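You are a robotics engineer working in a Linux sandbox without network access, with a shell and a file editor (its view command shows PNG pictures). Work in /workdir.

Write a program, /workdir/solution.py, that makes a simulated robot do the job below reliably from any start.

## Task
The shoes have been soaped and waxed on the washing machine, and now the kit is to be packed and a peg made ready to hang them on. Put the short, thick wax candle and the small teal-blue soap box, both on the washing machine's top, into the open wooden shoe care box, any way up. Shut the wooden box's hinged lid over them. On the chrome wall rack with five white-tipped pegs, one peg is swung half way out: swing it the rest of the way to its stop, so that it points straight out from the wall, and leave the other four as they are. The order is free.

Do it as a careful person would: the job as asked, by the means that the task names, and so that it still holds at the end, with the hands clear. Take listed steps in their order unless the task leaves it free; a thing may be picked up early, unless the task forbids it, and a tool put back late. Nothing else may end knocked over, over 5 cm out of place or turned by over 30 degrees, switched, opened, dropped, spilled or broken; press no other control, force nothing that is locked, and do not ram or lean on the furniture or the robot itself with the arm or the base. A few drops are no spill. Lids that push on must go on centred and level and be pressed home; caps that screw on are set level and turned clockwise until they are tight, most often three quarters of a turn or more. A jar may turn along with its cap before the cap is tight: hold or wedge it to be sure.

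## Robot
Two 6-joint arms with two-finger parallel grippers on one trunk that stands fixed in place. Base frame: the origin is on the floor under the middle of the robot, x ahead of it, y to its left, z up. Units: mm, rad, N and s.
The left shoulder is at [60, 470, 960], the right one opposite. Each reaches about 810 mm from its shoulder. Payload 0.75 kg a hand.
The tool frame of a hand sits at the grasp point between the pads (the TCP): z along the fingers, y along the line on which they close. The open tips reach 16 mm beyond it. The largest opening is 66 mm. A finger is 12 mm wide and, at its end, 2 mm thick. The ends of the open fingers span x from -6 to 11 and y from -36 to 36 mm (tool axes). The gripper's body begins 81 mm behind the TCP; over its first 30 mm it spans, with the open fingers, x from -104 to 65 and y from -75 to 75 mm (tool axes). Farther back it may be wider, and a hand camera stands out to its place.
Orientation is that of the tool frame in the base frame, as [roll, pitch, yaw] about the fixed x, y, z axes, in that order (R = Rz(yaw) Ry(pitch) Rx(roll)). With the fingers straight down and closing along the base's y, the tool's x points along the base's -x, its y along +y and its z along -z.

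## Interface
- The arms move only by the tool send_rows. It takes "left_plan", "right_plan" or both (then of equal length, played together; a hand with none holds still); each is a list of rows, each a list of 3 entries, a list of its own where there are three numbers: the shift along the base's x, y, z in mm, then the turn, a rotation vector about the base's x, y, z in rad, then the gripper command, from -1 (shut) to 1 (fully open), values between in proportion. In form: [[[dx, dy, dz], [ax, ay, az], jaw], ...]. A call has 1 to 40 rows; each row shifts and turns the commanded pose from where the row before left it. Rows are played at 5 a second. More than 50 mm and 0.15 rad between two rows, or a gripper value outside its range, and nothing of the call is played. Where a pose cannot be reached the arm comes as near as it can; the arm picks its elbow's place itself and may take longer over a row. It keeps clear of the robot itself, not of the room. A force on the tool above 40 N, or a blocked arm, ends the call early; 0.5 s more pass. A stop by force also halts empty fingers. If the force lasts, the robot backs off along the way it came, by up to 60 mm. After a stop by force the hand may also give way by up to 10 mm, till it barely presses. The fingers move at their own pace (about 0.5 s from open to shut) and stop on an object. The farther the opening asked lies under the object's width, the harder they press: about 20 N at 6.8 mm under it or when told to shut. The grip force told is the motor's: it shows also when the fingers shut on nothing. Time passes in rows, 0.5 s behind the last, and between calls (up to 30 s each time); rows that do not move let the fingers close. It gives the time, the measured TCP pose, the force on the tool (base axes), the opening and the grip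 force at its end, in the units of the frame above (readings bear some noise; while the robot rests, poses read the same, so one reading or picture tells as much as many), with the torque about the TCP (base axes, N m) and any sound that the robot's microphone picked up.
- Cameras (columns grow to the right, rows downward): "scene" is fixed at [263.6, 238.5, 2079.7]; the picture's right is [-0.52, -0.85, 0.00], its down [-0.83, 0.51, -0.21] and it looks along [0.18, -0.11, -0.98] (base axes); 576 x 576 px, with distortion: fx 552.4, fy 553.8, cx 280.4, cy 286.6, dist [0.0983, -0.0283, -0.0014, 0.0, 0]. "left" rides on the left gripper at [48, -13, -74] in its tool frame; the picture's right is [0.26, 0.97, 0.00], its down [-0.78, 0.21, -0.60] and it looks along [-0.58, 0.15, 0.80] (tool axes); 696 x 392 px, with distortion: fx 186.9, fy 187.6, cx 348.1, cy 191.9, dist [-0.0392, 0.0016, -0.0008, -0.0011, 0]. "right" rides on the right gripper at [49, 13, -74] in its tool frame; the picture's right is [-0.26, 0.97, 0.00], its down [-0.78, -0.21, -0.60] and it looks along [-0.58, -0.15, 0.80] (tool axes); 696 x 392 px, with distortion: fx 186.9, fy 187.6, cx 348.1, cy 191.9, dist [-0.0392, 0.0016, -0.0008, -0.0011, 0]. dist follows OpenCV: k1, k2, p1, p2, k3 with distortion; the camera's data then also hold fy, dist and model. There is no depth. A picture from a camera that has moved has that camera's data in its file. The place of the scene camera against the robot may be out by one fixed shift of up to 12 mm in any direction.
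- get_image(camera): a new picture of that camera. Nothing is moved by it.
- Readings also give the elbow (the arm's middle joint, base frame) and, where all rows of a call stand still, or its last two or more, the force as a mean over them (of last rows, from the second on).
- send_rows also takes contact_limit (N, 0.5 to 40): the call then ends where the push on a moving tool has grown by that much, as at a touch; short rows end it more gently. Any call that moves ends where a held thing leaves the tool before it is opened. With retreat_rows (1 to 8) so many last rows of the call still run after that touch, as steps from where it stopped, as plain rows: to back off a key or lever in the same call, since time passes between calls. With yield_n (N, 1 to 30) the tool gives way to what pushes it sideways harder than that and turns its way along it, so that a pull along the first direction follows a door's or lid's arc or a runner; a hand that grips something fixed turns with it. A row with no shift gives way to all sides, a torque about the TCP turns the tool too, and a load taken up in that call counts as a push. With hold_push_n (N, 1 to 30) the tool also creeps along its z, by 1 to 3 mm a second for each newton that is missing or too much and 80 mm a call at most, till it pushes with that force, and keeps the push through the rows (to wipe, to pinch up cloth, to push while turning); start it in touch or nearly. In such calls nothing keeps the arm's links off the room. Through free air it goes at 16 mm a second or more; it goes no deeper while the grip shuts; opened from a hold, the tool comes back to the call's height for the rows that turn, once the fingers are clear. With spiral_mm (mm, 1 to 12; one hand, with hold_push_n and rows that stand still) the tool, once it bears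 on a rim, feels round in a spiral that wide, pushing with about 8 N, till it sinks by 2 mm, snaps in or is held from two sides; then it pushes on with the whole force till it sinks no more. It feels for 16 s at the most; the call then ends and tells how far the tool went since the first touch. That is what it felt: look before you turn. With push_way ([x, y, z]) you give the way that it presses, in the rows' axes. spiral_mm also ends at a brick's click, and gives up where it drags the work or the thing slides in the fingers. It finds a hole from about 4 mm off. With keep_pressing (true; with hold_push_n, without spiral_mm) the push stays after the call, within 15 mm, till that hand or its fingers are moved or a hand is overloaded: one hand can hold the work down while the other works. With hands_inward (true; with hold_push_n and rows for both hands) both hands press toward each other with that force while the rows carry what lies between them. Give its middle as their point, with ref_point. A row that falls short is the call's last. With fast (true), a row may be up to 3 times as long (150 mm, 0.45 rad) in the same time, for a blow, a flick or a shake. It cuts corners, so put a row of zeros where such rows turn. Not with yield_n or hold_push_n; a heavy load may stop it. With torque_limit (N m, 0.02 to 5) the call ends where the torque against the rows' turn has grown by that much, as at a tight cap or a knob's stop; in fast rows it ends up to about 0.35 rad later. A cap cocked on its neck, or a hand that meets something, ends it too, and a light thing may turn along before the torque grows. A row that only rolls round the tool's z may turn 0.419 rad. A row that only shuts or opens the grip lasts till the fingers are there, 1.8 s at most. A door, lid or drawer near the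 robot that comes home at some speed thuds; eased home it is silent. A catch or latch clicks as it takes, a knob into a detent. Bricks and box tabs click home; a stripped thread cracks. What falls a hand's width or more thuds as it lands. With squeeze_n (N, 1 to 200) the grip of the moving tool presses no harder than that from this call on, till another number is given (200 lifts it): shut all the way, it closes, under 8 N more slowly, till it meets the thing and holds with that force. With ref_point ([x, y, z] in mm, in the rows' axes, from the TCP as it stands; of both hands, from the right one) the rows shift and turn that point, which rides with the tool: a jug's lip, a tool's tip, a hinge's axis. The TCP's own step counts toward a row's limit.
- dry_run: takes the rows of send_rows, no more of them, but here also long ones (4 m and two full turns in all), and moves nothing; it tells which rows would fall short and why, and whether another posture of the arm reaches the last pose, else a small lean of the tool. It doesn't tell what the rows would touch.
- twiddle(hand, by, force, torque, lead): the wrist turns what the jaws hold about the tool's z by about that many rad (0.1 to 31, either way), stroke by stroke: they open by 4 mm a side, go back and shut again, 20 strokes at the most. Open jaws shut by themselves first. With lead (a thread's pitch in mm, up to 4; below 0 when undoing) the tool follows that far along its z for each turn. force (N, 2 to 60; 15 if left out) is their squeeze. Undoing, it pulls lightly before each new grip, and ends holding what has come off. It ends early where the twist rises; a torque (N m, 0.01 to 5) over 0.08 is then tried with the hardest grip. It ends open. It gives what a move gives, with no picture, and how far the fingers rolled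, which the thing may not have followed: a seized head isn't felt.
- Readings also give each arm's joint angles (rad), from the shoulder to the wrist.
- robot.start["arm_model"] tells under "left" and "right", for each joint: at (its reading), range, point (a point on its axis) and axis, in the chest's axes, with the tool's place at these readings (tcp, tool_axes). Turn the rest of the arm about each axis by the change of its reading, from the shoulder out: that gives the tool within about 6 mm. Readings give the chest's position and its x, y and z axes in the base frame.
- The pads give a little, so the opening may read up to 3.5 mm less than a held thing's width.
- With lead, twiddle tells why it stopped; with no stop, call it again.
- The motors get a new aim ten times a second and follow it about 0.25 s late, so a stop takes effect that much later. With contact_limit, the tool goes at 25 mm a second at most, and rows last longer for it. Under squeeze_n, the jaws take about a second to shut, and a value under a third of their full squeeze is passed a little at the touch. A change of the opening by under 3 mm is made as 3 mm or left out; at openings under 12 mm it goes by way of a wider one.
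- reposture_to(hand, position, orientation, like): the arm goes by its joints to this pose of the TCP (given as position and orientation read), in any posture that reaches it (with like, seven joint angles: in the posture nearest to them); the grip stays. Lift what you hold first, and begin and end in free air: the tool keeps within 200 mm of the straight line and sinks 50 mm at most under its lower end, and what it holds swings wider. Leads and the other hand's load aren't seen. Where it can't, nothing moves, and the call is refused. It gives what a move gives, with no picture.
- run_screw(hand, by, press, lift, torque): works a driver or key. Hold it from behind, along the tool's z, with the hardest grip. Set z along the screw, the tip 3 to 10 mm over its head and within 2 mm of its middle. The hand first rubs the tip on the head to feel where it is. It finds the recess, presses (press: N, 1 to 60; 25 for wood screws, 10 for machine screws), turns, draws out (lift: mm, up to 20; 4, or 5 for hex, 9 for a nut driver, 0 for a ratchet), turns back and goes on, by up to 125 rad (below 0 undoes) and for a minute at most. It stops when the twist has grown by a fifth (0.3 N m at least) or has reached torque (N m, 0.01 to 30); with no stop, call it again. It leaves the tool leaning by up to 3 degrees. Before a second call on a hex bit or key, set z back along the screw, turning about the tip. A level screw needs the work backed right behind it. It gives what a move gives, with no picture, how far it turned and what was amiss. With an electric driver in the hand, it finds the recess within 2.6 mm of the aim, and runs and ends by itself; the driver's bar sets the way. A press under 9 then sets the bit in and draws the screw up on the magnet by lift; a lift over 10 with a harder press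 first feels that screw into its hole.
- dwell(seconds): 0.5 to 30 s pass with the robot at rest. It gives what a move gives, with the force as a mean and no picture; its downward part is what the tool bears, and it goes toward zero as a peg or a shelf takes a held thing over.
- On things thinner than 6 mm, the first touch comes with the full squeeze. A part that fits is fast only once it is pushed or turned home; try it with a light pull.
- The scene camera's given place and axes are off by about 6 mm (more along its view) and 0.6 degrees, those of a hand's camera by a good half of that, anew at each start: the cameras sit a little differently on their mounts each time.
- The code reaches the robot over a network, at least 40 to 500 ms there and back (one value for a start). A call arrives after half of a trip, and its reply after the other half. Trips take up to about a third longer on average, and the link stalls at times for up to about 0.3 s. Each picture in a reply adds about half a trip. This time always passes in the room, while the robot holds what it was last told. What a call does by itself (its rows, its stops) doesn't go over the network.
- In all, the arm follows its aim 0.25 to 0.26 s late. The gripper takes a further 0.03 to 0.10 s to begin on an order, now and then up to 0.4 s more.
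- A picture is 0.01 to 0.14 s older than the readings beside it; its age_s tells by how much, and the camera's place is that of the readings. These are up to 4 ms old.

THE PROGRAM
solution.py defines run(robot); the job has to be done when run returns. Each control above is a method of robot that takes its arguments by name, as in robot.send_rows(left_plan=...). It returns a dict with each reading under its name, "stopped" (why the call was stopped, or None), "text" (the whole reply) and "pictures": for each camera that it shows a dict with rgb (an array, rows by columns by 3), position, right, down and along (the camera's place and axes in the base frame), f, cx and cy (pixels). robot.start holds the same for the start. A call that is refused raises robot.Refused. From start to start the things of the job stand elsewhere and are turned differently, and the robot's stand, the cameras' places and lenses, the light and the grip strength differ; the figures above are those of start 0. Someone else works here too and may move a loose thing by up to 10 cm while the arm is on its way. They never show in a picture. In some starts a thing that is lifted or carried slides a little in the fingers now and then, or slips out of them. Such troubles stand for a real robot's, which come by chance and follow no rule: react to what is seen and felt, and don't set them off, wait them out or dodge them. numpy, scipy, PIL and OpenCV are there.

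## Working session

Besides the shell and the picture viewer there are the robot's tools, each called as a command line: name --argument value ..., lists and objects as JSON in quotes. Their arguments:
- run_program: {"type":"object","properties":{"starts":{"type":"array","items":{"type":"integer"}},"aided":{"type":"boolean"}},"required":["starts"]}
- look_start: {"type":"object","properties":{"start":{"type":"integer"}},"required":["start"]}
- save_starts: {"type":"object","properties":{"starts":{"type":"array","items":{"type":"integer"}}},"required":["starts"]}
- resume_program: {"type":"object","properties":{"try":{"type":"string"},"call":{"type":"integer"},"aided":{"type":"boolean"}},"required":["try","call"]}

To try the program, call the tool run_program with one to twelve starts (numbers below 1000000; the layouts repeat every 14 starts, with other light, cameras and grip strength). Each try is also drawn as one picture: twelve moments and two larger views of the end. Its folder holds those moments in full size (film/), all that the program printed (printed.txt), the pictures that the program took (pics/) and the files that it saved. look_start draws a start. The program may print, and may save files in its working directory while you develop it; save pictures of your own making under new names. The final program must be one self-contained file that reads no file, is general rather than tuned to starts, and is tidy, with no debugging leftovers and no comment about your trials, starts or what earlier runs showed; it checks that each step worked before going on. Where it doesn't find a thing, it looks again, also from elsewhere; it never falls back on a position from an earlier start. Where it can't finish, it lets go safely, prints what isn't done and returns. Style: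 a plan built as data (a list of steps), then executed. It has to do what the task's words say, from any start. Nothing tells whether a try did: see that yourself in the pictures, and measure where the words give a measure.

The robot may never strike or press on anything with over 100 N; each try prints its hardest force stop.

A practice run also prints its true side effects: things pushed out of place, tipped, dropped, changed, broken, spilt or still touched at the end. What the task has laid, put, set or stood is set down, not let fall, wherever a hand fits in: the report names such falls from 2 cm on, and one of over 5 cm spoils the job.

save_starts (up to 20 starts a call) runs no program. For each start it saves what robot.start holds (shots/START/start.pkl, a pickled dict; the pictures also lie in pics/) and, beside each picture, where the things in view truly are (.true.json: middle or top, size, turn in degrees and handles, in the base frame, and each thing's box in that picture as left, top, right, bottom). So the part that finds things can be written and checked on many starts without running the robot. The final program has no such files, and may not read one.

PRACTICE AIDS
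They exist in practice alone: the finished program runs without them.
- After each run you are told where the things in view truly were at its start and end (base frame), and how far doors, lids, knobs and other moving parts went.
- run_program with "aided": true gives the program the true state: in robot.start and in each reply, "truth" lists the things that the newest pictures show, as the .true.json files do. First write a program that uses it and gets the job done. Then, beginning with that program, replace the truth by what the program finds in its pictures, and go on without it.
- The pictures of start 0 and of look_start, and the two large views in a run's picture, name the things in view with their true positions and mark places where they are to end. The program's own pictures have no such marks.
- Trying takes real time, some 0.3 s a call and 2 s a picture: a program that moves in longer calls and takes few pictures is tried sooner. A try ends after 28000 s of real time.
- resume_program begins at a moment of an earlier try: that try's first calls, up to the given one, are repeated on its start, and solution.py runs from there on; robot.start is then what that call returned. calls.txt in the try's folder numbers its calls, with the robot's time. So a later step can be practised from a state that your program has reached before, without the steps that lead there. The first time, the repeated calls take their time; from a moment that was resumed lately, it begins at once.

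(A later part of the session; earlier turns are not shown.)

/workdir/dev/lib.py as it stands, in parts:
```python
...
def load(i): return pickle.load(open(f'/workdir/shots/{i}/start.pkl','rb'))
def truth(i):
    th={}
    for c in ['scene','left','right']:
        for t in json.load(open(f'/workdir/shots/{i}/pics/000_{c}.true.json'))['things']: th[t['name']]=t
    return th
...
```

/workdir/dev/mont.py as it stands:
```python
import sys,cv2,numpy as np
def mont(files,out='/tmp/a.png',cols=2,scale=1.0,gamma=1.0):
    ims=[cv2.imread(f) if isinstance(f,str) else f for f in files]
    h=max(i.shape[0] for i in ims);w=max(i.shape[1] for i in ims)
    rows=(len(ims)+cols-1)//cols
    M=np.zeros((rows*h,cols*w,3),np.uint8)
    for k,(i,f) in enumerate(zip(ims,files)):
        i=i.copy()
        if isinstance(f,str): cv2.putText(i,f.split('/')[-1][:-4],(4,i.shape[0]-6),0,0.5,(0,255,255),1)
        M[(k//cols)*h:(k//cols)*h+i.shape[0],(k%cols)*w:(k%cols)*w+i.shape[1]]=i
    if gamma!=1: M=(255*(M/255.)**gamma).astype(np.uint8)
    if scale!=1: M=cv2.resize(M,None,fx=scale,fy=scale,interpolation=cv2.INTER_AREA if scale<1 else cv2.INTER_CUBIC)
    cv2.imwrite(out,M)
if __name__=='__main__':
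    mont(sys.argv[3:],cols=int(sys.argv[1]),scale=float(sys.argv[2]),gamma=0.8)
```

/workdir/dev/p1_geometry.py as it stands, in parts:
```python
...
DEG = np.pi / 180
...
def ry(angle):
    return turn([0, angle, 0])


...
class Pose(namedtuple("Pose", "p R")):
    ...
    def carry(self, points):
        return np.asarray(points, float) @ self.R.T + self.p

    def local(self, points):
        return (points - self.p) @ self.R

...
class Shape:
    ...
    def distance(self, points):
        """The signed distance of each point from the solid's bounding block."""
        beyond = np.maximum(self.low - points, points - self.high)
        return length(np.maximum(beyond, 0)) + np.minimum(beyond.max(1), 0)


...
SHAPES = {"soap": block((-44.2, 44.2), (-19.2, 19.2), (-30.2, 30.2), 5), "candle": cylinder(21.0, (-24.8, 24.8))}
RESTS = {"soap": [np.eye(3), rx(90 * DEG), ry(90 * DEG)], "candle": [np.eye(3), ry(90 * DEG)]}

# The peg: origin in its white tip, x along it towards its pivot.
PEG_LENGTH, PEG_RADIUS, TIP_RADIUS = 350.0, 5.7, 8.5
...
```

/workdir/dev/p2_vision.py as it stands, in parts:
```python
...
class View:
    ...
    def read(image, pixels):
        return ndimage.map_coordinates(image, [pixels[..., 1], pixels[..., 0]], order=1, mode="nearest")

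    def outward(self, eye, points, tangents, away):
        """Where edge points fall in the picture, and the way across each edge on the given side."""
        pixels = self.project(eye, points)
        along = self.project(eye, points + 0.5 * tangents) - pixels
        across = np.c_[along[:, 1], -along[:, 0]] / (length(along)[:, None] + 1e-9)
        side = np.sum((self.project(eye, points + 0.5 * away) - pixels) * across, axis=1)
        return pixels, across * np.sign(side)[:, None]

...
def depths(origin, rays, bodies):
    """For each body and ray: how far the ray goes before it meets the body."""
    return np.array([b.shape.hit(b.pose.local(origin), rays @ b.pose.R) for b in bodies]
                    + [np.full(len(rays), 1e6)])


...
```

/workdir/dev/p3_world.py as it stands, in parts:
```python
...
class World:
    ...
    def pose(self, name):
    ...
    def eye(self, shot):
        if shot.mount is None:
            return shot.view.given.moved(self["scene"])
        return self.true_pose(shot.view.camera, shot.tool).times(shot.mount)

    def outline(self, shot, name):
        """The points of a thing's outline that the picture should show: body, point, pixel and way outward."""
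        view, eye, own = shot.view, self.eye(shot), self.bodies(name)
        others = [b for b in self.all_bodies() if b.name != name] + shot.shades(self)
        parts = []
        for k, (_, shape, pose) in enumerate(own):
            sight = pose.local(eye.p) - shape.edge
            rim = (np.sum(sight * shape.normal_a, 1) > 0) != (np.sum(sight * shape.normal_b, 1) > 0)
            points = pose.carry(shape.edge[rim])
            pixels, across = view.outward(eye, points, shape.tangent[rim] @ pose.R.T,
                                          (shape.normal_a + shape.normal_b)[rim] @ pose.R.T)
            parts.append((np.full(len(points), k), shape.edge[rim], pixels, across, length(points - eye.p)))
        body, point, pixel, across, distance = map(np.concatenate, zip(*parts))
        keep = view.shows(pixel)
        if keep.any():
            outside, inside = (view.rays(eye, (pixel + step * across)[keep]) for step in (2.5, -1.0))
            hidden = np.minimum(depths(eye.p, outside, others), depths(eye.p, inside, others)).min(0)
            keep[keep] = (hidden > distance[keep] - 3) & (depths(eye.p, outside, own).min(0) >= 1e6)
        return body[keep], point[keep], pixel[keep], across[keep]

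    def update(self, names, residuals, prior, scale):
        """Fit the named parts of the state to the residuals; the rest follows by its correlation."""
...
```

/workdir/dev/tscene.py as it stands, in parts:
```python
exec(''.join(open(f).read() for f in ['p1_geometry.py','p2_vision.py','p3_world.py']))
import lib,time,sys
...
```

View /tmp/a.png

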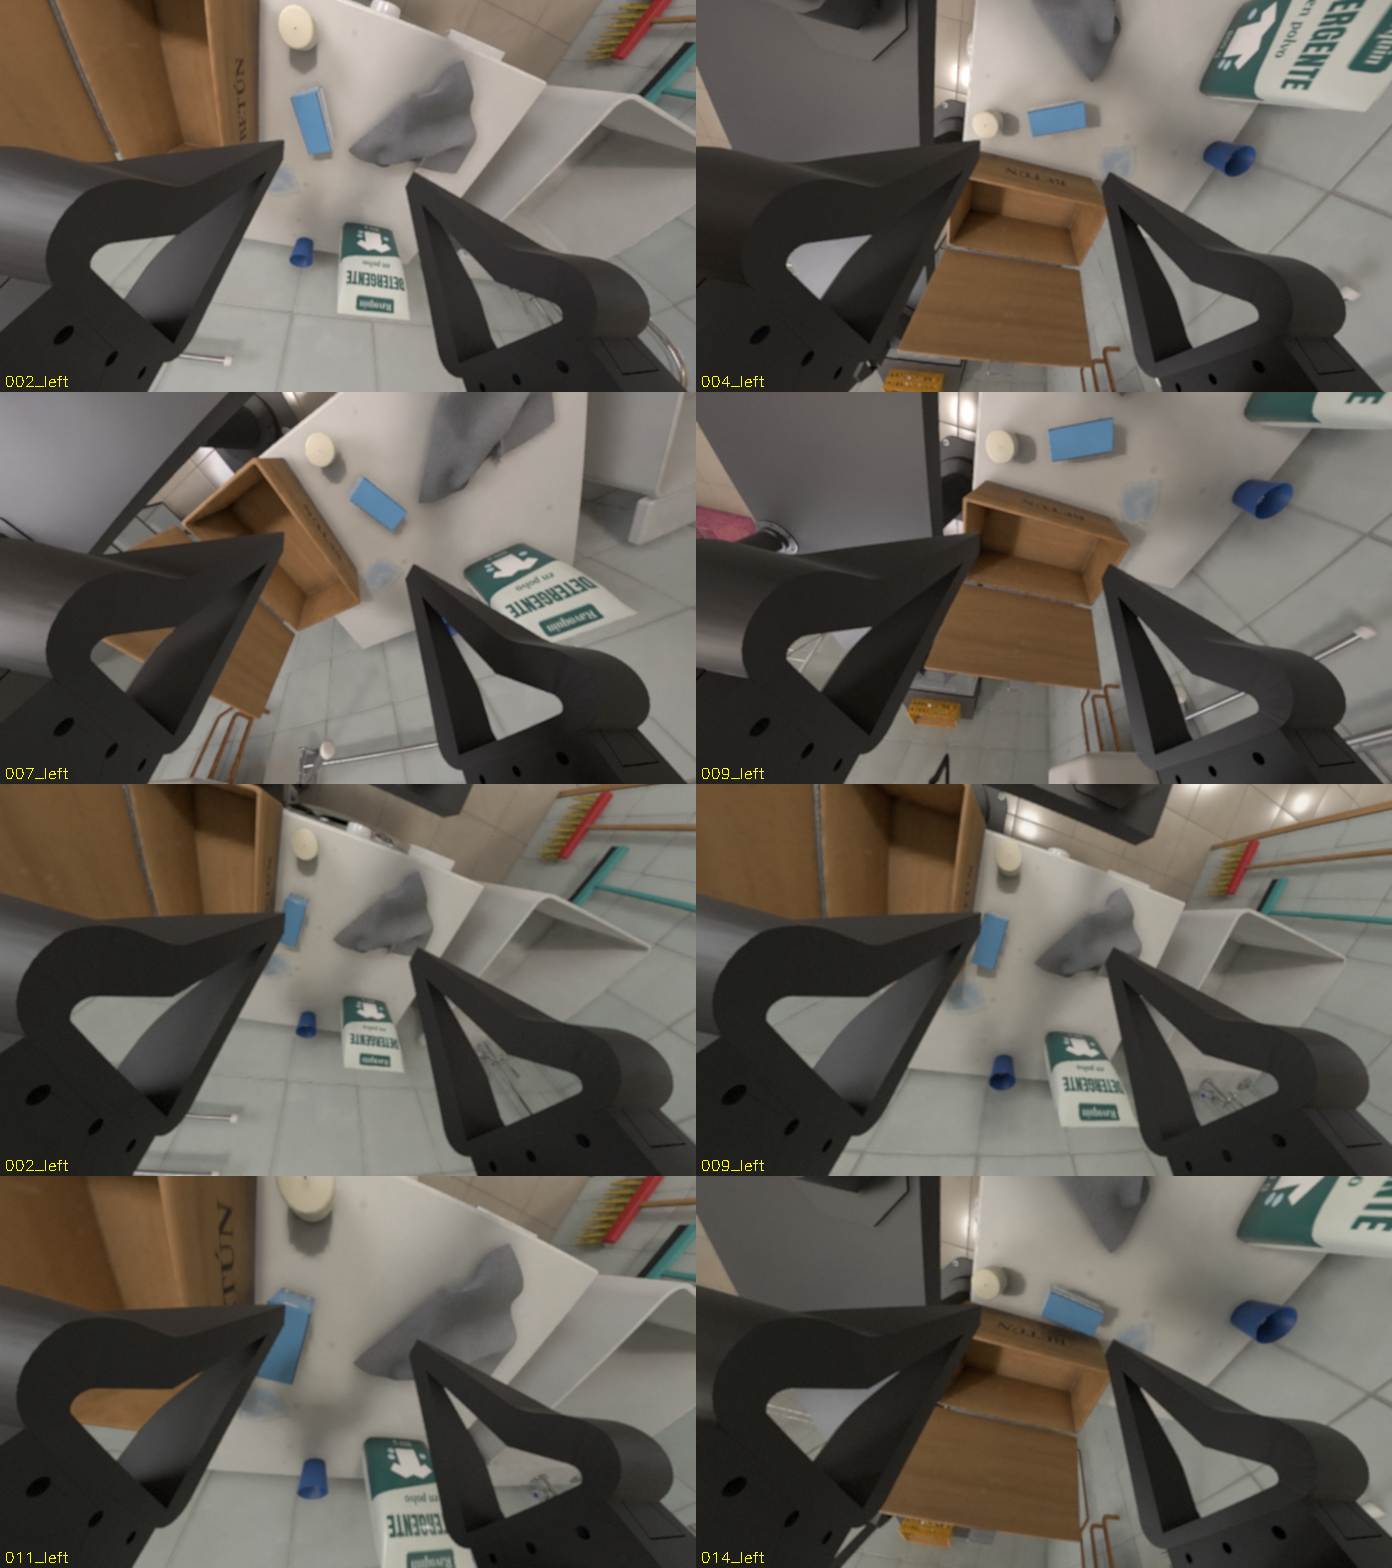

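```bash
cd /workdir/dev; python3 - <<'E'
import re
s=open('p3_world.py').read()
old=s[s.index("            sight = pose.local(eye.p) - shape.edge\n"):s.index("            parts.append((np.full(len(points), k)")]
new='''            sight = pose.local(eye.p) - shape.edge
            shows_a, shows_b = ((np.sum(sight * normal, 1) > 0) & (abs(normal @ PRINTED.get(name, np.zeros(3))) < 0.5)
                                for normal in (shape.normal_a, shape.normal_b))
            rim = shows_a != shows_b
            near, far = np.where(shows_a[:, None], [shape.normal_a, shape.normal_b], [shape.normal_b, shape.normal_a])
            away = (far - near * np.sum(near * far, 1)[:, None])[rim]
            points = pose.carry(shape.edge[rim])
            pixels, across = view.outward(eye, points, shape.tangent[rim] @ pose.R.T, away @ pose.R.T)
'''
s=s.replace(old,new)
s=s.replace('''            keep[keep] = (hidden > distance[keep] - 3) & (depths(eye.p, outside, own).min(0) >= 1e6)
''','''            free = (depths(eye.p, outside, own).min(0) >= 1e6) | (name in PRINTED)
            keep[keep] = (hidden > distance[keep] - 3) & free
''')
open('p3_world.py','w').write(s)
s=open('p1_geometry.py').read()
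s=s.replace('''ry(90 * DEG)]}
''','''ry(90 * DEG)]}
PRINTED = {"soap": np.array([0.0, 1.0, 0.0])}  # the two faces across this axis bear print, not the thing's colour
''')
open('p1_geometry.py','w').write(s)
E
nproc; (python3 tscene.py 0 1 2 3 4 > /tmp/t1 & python3 tscene.py 5 6 7 8 9 > /tmp/t2 & python3 tscene.py 10 11 12 13 14 > /tmp/t3 & python3 tscene.py 15 16 17 18 19 > /tmp/t4; wait; cat /tmp/t[1-4] | sed 's/box \[.*lid [0-9.]*//')
```

```text
2
0 top 844  soap [1.2 8.3] -0.4 r2 candle [-0.1  9.2] r2 [0.92, 0.81, 0.82] 3.4
    top 846  soap [-0.   5.1] -0.7 r2 candle [-1.6  5. ] r2 {'box': 0.9, 'candle': 0.81, 'soap': 0.88} 3.7
1 top 836  soap [-19.8   0.8] 0.8 r2 candle [-24.3  -2.3] r2 [0.92, 0.61, 0.8] 3.4
    top 845  soap [-12.   -1.9] 1.0 r2 candle [-10.1  -3. ] r2 {'box': 0.88, 'candle': 0.84, 'soap': 0.88} 3.6
2 top 852  soap [-9.  11.4] -1.2 r2 candle [-9.2 12.1] r2 [0.95, 0.69, 0.8] 3.0
    top 850  soap [-7.6  0.5] -1.2 r2 candle [-6.2  1.7] r2 {'box': 0.89, 'candle': 0.78} 3.3
3 top 841  soap [-20.6  -8.4] 0.1 r2 candle [-28.5  -6.6] r2 [0.84, 0.76, 0.88] 3.0
    top 847  soap [-8.3 -5.8] -0.2 r2 candle [-7.8 -4.7] r2 {'box': 0.92, 'candle': 0.79} 3.2
4 top 859  soap [16.8  9.4] 1.1 r2 candle [15.2  9.1] r2 [0.89, 0.77, 0.89] 3.6
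    top 853  soap [1.  2.5] 1.0 r2 candle [-0.6  2.4] r2 {'box': 0.86, 'candle': 0.8, 'soap': 0.81} 3.9
5 top 835  soap [-12.5  -5. ] 0.5 r2 candle [-14.3  -7. ] r2 [0.87, 0.73, 0.78] 3.5
    top 847  soap [-7.3 -3.8] 0.4 r2 candle [-4.5 -3.6] r2 {'box': 0.93, 'candle': 0.83} 3.7
6 top 846  soap [-9.1  8.7] -0.3 r2 candle [-8.5  6.8] r2 [0.95, 0.67, 0.75] 3.1
    top 848  soap [-5.1  2.1] -0.4 r2 candle [-3.6  0.5] r2 {'box': 0.93, 'candle': 0.82} 3.4
7 top 851  soap [ 0.3 -3.5] 0.9 r2 candle [  1.1 -12.2] r2 [0.86, 0.64, 0.83] 3.1
    top 849  soap [-1.   6.4] 1.0 r2 candle [ 0.2 -0.4] r2 {'box': 0.87, 'candle': 0.82} 3.4
8 top 849  soap [ 21.7 -18.4] -1.9 r2 candle [  4.  -18.4] r2 [0.95, 0.84, 0.75] 3.3
    top 849  soap [  7.6 -16.8] -5.2 r2 candle [  0.9 -10.2] r2 {'box': 0.85, 'candle': 0.86, 'soap': 0.8} 3.6
9 top 850  soap [ 2.7 18.1] -1.1 r2 candle [ 0.2 18.5] r2 [0.89, 0.75, 0.83] 3.6
    top 848  soap [1.5 2.5] -1.3 r2 candle [-1.9  2.7] r2 {'box': 0.89, 'candle': 0.84, 'soap': 0.6} 4.2
10 top 868  soap [  5.9 -14.8] -1.5 r2 candle [  5.7 -14.3] r2 [0.89, 0.73, 0.76] 3.2
    top 861  soap [ 1.5 -8.6] -1.4 r2 candle [-1.5 -5.9] r2 {'box': 0.9, 'candle': 0.89} 3.4
11 top 838  soap [  3.6 -13.5] -0.9 r2 candle [  1.8 -12.2] r2 [0.86, 0.83, 0.83] 3.5
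    top 849  soap [-0.7 -9.2] -1.6 r2 candle [-3.7 -5.9] r2 {'box': 0.91, 'candle': 0.89, 'soap': 0.86} 3.8
12 top 852  soap [ 18.4 -10.7] 0.6 r2 candle [ 18.5 -11.5] r2 [0.83, 0.73, 0.93] 3.2
    top 844  soap [0.6 1.5] -1.1 r2 candle [-3.5  4.8] r2 {'box': 0.89, 'candle': 0.83, 'soap': 0.8} 4.8
13 top 847  soap [-12.5   1.5] 0.3 r2 candle [-12.8   0.2] r2 [0.89, 0.67, 0.82] 3.0
    top 850  soap [-5.5 -4. ] -2.4 r2 candle [-6.8 -1.9] r2 {'box': 0.93, 'candle': 0.85, 'soap': 0.86} 3.4
14 top 855  soap [-6.9 -1.5] 0.5 r2 candle [-8.1 -2.6] r2 [0.94, 0.77, 0.83] 3.1
    top 852  soap [-1.9  1.6] -0.2 r2 candle [-3.   1.1] r2 {'box': 0.91, 'candle': 0.84, 'soap': 0.89} 3.2
15 top 847  soap [0.5 8.5] -0.2 r2 candle [0.7 9.3] r2 [0.9, 0.78, 0.85] 3.4
    top 848  soap [-2.7 -3.1] -0.3 r2 candle [-3.  -2.8] r2 {'box': 0.88, 'candle': 0.84, 'soap': 0.88} 3.6
16 top 848  soap [-3.  -9.8] -0.5 r2 candle [ -3.1 -10.9] r2 [0.9, 0.72, 0.85] 3.5
    top 849  soap [-4.6 -0.5] -0.5 r2 candle [-3.6  0. ] r2 {'box': 0.88, 'candle': 0.75} 3.7
17 top 856  soap [ 0.1 11.3] -0.0 r2 candle [ 0.5 11.2] r2 [0.94, 0.86, 0.84] 2.9
    top 852  soap [-1.8 -2.3] -0.1 r2 candle [-2.7 -2.1] r2 {'box': 0.93, 'candle': 0.8} 3.1
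18 top 847  soap [-19.8   1.9] 0.0 r2 candle [-23.1   2.6] r2 [0.94, 0.84, 0.94] 3.6
    top 848  soap [-7.2  2.3] 0.0 r2 candle [-9.  4.] r2 {'box': 0.85, 'candle': 0.82, 'soap': 0.82} 3.8
19 top 858  soap [-0.8 -2. ] -0.2 r2 candle [-2.3 -2.9] r2 [0.91, 0.74, 0.82] 3.6
    top 856  soap [-0.7 -9.2] -0.3 r2 candle [-2.2 -7.9] r2 {'box': 0.89, 'candle': 0.83} 3.7
```

```bash
cd /workdir/dev; python3 - <<'E'
import lib,numpy as np
np.set_printoptions(precision=1,suppress=True,linewidth=200)
s=lib.load(0); print([k for k in s if not k.startswith(('left_','right_'))]); print(s['arm_model']['left'])
print({(tuple(lib.load(i)['chest position']),str(lib.load(i)['chest axes']),str(lib.load(i)['arm_model']['left'])==str(s['arm_model']['left'])) for i in range(20)})
th=lib.truth(0)
for k,t in th.items(): print(k,{a:b for a,b in t.items() if a in('centre','size','yaw','top')})
for i in range(14):
    th=lib.truth(i); b=[t for k,t in th.items() if 'powder' in k or 'bag' in k][0]
    print(i,b['centre'],b['yaw'],th['laundry soap box']['centre'][:2],th['laundry soap box']['yaw'],th['pillar candle']['centre'][:2],th['shoe care box']['centre'][:2],th['shoe care box']['yaw'],th['second towel arm']['pivot'])
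E
```

```text
['stopped', 'text', 't', 'chest position', 'chest axes', 'pictures', 'arm_model']
{'at': [-0.00192, -0.33632, 0.0, 1.58563, 0.00105, 1.90031, -0.00384], 'range': [[-3.05433, 3.05433], [-1.81514, 1.22173], [0.0, 0.0], [0.03491, 3.10669], [-3.05433, 3.05433], [-1.8326, 2.19911], [-3.05433, 3.05433]], 'point': [[60.0, 470.0, -48.0], [60.0, 470.0, 0.0], [60.0, 470.0, 0.0], [17.2, 469.9, 302.8], [207.0, 470.3, 366.1], [301.8, 470.4, 397.7], [301.0, 470.3, 292.9]], 'axis': [[0.0, 0.0, -1.0], [-0.0018, 1.0, 0.0], [0.0, 0.0, 0.0], [-0.0018, 1.0, 0.0], [-0.9487, -0.0017, -0.316], [-0.0015, 1.0, -0.001], [0.0079, 0.001, 1.0]], 'slides': [False, False, False, False, False, False, False], 'tcp': [300.3, 470.2, 197.9], 'tool_axes': [[-1.0, 0.0016, 0.0071], [0.0016, 1.0, -0.0011], [-0.0071, -0.001, -1.0]]}
{((-0.0, 0.1, 960.2), '[[1.0, 0.0, 0.0], [0.0, 1.0, 0.0], [0.0, 0.0, 1.0]]', False), ((0.1, 0.0, 960.0), '[[1.0, 0.0, 0.0], [0.0, 1.0, 0.0], [0.0, 0.0, 1.0]]', False), ((0.0, -0.0, 960.0), '[[1.0, 0.0, 0.0], [0.0, 1.0, 0.0], [0.0, 0.0, 1.0]]', True), ((-0.1, 0.0, 959.8), '[[1.0, 0.0, 0.0], [0.0, 1.0, 0.0], [0.0, 0.0, 1.0]]', False), ((-0.0, -0.0, 959.9), '[[1.0, 0.0, 0.0], [0.0, 1.0, 0.0], [0.0, 0.0, 1.0]]', False), ((0.0, 0.1, 959.9), '[[1.0, 0.0, 0.0], [0.0, 1.0, 0.0], [0.0, 0.0, 1.0]]', False), ((-0.1, -0.1, 959.9), '[[1.0, 0.0, 0.0], [0.0, 1.0, 0.0], [0.0, 0.0, 1.0]]', False), ((0.0, 0.1, 960.0), '[[1.0, 0.0, 0.0], [0.0, 1.0, 0.0], [0.0, 0.0, 1.0]]', False), ((0.1, 0.0, 959.7), '[[1.0, 0.0, 0.0], [0.0, 1.0, 0.0], [0.0, 0.0, 1.0]]', False), ((-0.0, -0.2, 959.9), '[[1.0, 0.0, 0.0], [0.0, 1.0, 0.0], [0.0, 0.0, 1.0]]', False), ((0.0, -0.1, 960.2), '[[1.0, 0.0, 0.0], [0.0, 1.0, 0.0], [0.0, 0.0, 1.0]]', False), ((0.2, 0.1, 960.0), '[[1.0, 0.0, 0.0], [0.0, 1.0, 0.0], [0.0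, 0.0, 1.0]]', False)}
pillar candle {'centre': [307.0, 389.0, 875.0], 'size': [44.0, 44.0, 50.0], 'yaw': 138.0}
shoe care box {'centre': [444.0, 251.0, 910.0], 'size': [260.0, 150.0, 120.0], 'yaw': 176.0}
laundry soap box {'centre': [402.0, 380.0, 880.0], 'size': [90.0, 40.0, 60.0], 'yaw': -6.0}
shoe care box lid {'centre': [437.0, 157.0, 1046.0]}
second towel arm {'centre': [704.0, 56.0, 1165.0]}
floor rag {'centre': [420.0, 549.0, 862.0]}
spark button {'centre': [640.0, -440.0, 1230.0]}
water heater knob {'centre': [630.0, -310.0, 1230.0]}
washing machine program dial {'centre': [256.0, 435.0, 776.0]}
washing machine soap drawer {'centre': [347.0, 616.0, 770.0]}
washing powder bag {'centre': [669.0, 580.0, 955.0], 'size': [144.0, 70.0, 210.0], 'yaw': -90.0}
0 [669.0, 580.0, 955.0] -90.0 [402.0, 380.0] -6.0 [307.0, 389.0] [444.0, 251.0] 176.0 [810.0, -50.0, 1165.0]Traceback (most recent call last):
  File "<stdin>", line 8, in <module>
IndexError: list index out of range
```

```bash
cd /workdir/dev; python3 - <<'E'
import glob
from mont import mont
f=['../runs/003_start9/pics/%s_left.png'%n for n in ['019','021','024','042','044','046']]
mont(f,cols=2,gamma=0.8)
E
cat ../runs/003_start9/calls.txt | tail -8 | cut -c1-200
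```

```text
35 33.0 s get_image
36 34.2 s send_rows
37 34.2 s get_image
38 34.3 s get_image
39 37.1 s send_rows
40 37.2 s get_image
41 38.6 s send_rows
42 38.7 s get_image
```

View /tmp/a.png

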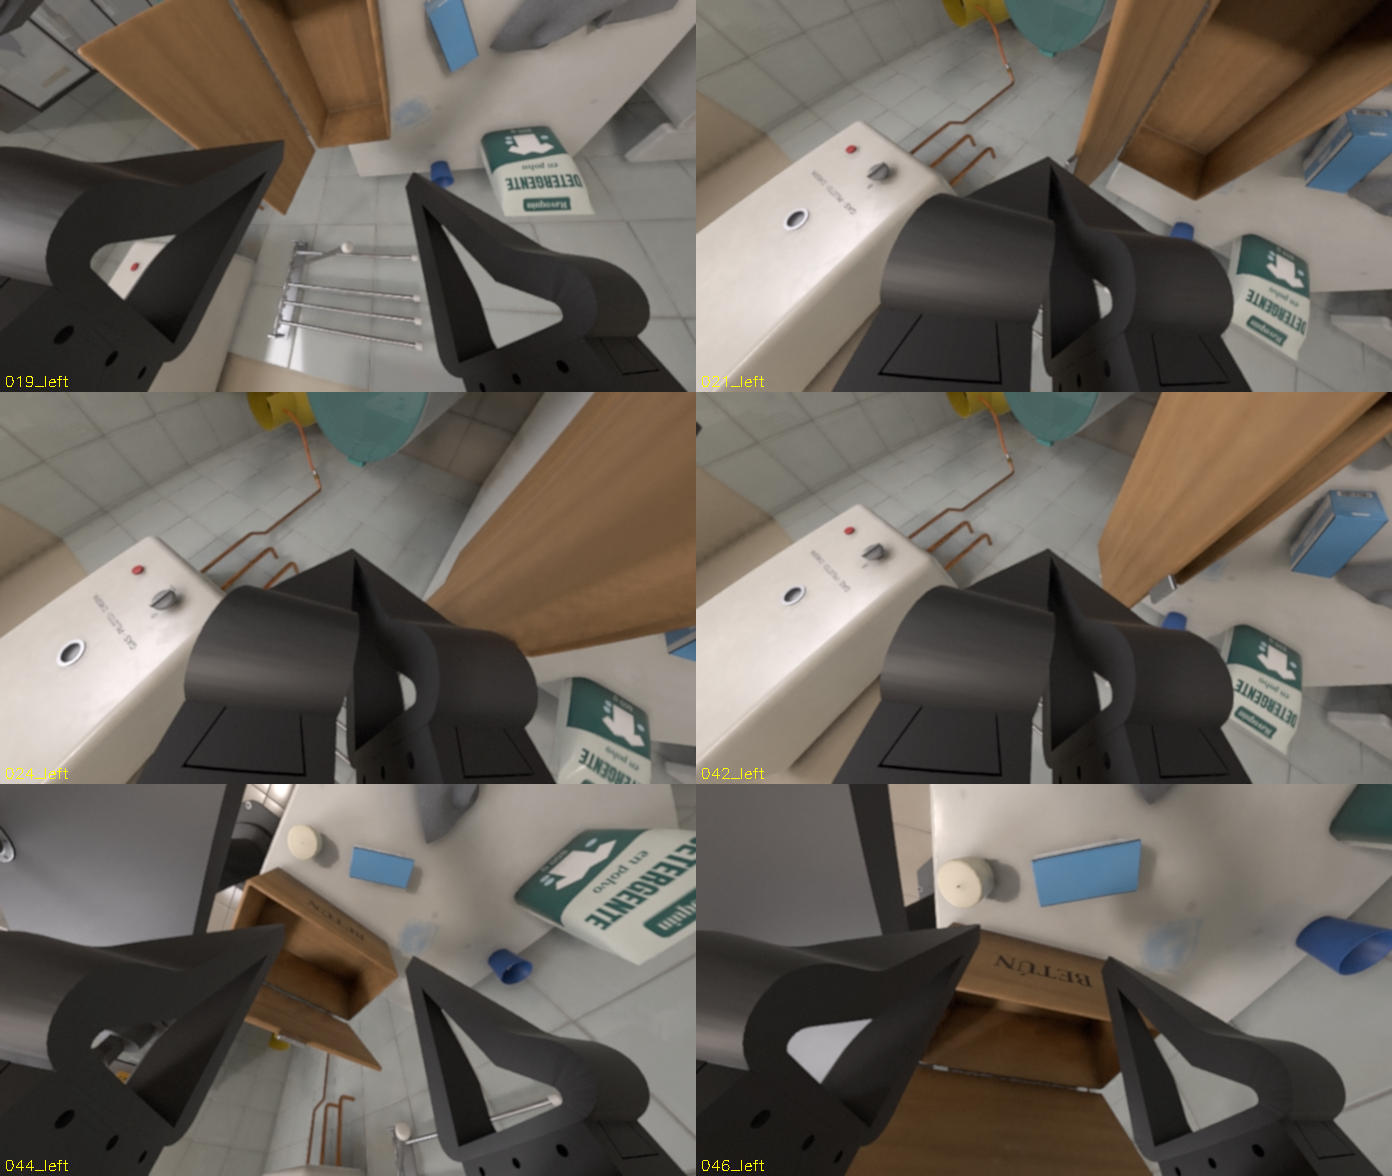

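```bash
cd /workdir/dev; python3 - <<'E'
import lib,numpy as np
for i in range(14):
    th=lib.truth(i); th.update(lib.truth(i+14) if i<6 else {})
    b=th.get('washing powder bag',{}); 
    print(i,'bag',b.get('centre'),b.get('yaw'),'soap',th['laundry soap box']['centre'][:2],th['laundry soap box']['yaw'],'cand',th['pillar candle']['centre'][:2],'box',th['shoe care box']['centre'][:2],th['shoe care box']['yaw'],th['second towel arm'].get('pivot'))
print(th['second towel arm'])
E
```

```text
0 bag [669.0, 580.0, 955.0] -90.0 soap [402.0, 380.0] -6.0 cand [307.0, 389.0] box [444.0, 251.0] 176.0 [810.0, -50.0, 1165.0]
1 bag None None soap [508.0, 383.0] 41.0 cand [319.0, 379.0] box [397.0, 220.0] 180.0 [810.0, -50.0, 1165.0]
2 bag None None soap [561.0, 295.0] 106.0 cand [408.0, 277.0] box [420.0, 140.0] 180.0 [810.0, -100.0, 1165.0]
3 bag None None soap [506.0, 289.0] -11.0 cand [304.0, 297.0] box [456.0, 153.0] -7.0 [810.0, -100.0, 1165.0]
4 bag [668.0, 530.0, 955.0] -90.0 soap [398.0, 325.0] 0.0 cand [299.0, 308.0] box [507.0, 179.0] 162.0 [810.0, -100.0, 1165.0]
5 bag [671.0, 580.0, 955.0] -90.0 soap [444.0, 339.0] 174.0 cand [307.0, 343.0] box [391.0, 220.0] 180.0 [810.0, -50.0, 1165.0]
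6 bag [650.0, 552.0, 955.0] -90.0 soap [436.0, 337.0] -74.0 cand [279.0, 379.0] box [370.0, 192.0] 180.0 [760.0, -50.0, 1165.0]
7 bag None None soap [477.0, 282.0] 98.0 cand [387.0, 312.0] box [420.0, 135.0] -180.0 [810.0, -100.0, 1165.0]
8 bag None None soap [410.0, 375.0] 0.0 cand [322.0, 374.0] box [423.0, 229.0] -16.0 [810.0, -50.0, 1165.0]
9 bag None None soap [430.0, 362.0] -155.0 cand [319.0, 322.0] box [420.0, 186.0] -180.0 [810.0, -50.0, 1165.0]
10 bag None None soap [474.0, 282.0] -13.0 cand [324.0, 343.0] box [392.0, 153.0] -177.0 [810.0, -100.0, 1165.0]
11 bag None None soap [477.0, 387.0] -24.0 cand [342.0, 358.0] box [406.0, 225.0] -3.0 [810.0, -50.0, 1165.0]
12 bag [664.0, 580.0, 955.0] -90.0 soap [392.0, 388.0] 164.0 cand [302.0, 402.0] box [397.0, 226.0] -165.0 [810.0, -50.0, 1165.0]
13 bag [665.0, 580.0, 955.0] -90.0 soap [428.0, 340.0] 4.0 cand [312.0, 346.0] box [385.0, 220.0] 180.0 [810.0, -50.0, 1165.0]
{'name': 'second towel arm', 'centre': [704.0, 56.0, 1165.0], 'handles': [[612.0, 148.0, 1165.0]], 'moves': 'turns', 'axis': [0.0, 0.0, 1.0], 'pivot': [810.0, -50.0, 1165.0], 'now': 45.0, 'shut_open': [0.0, 95.0]}
```

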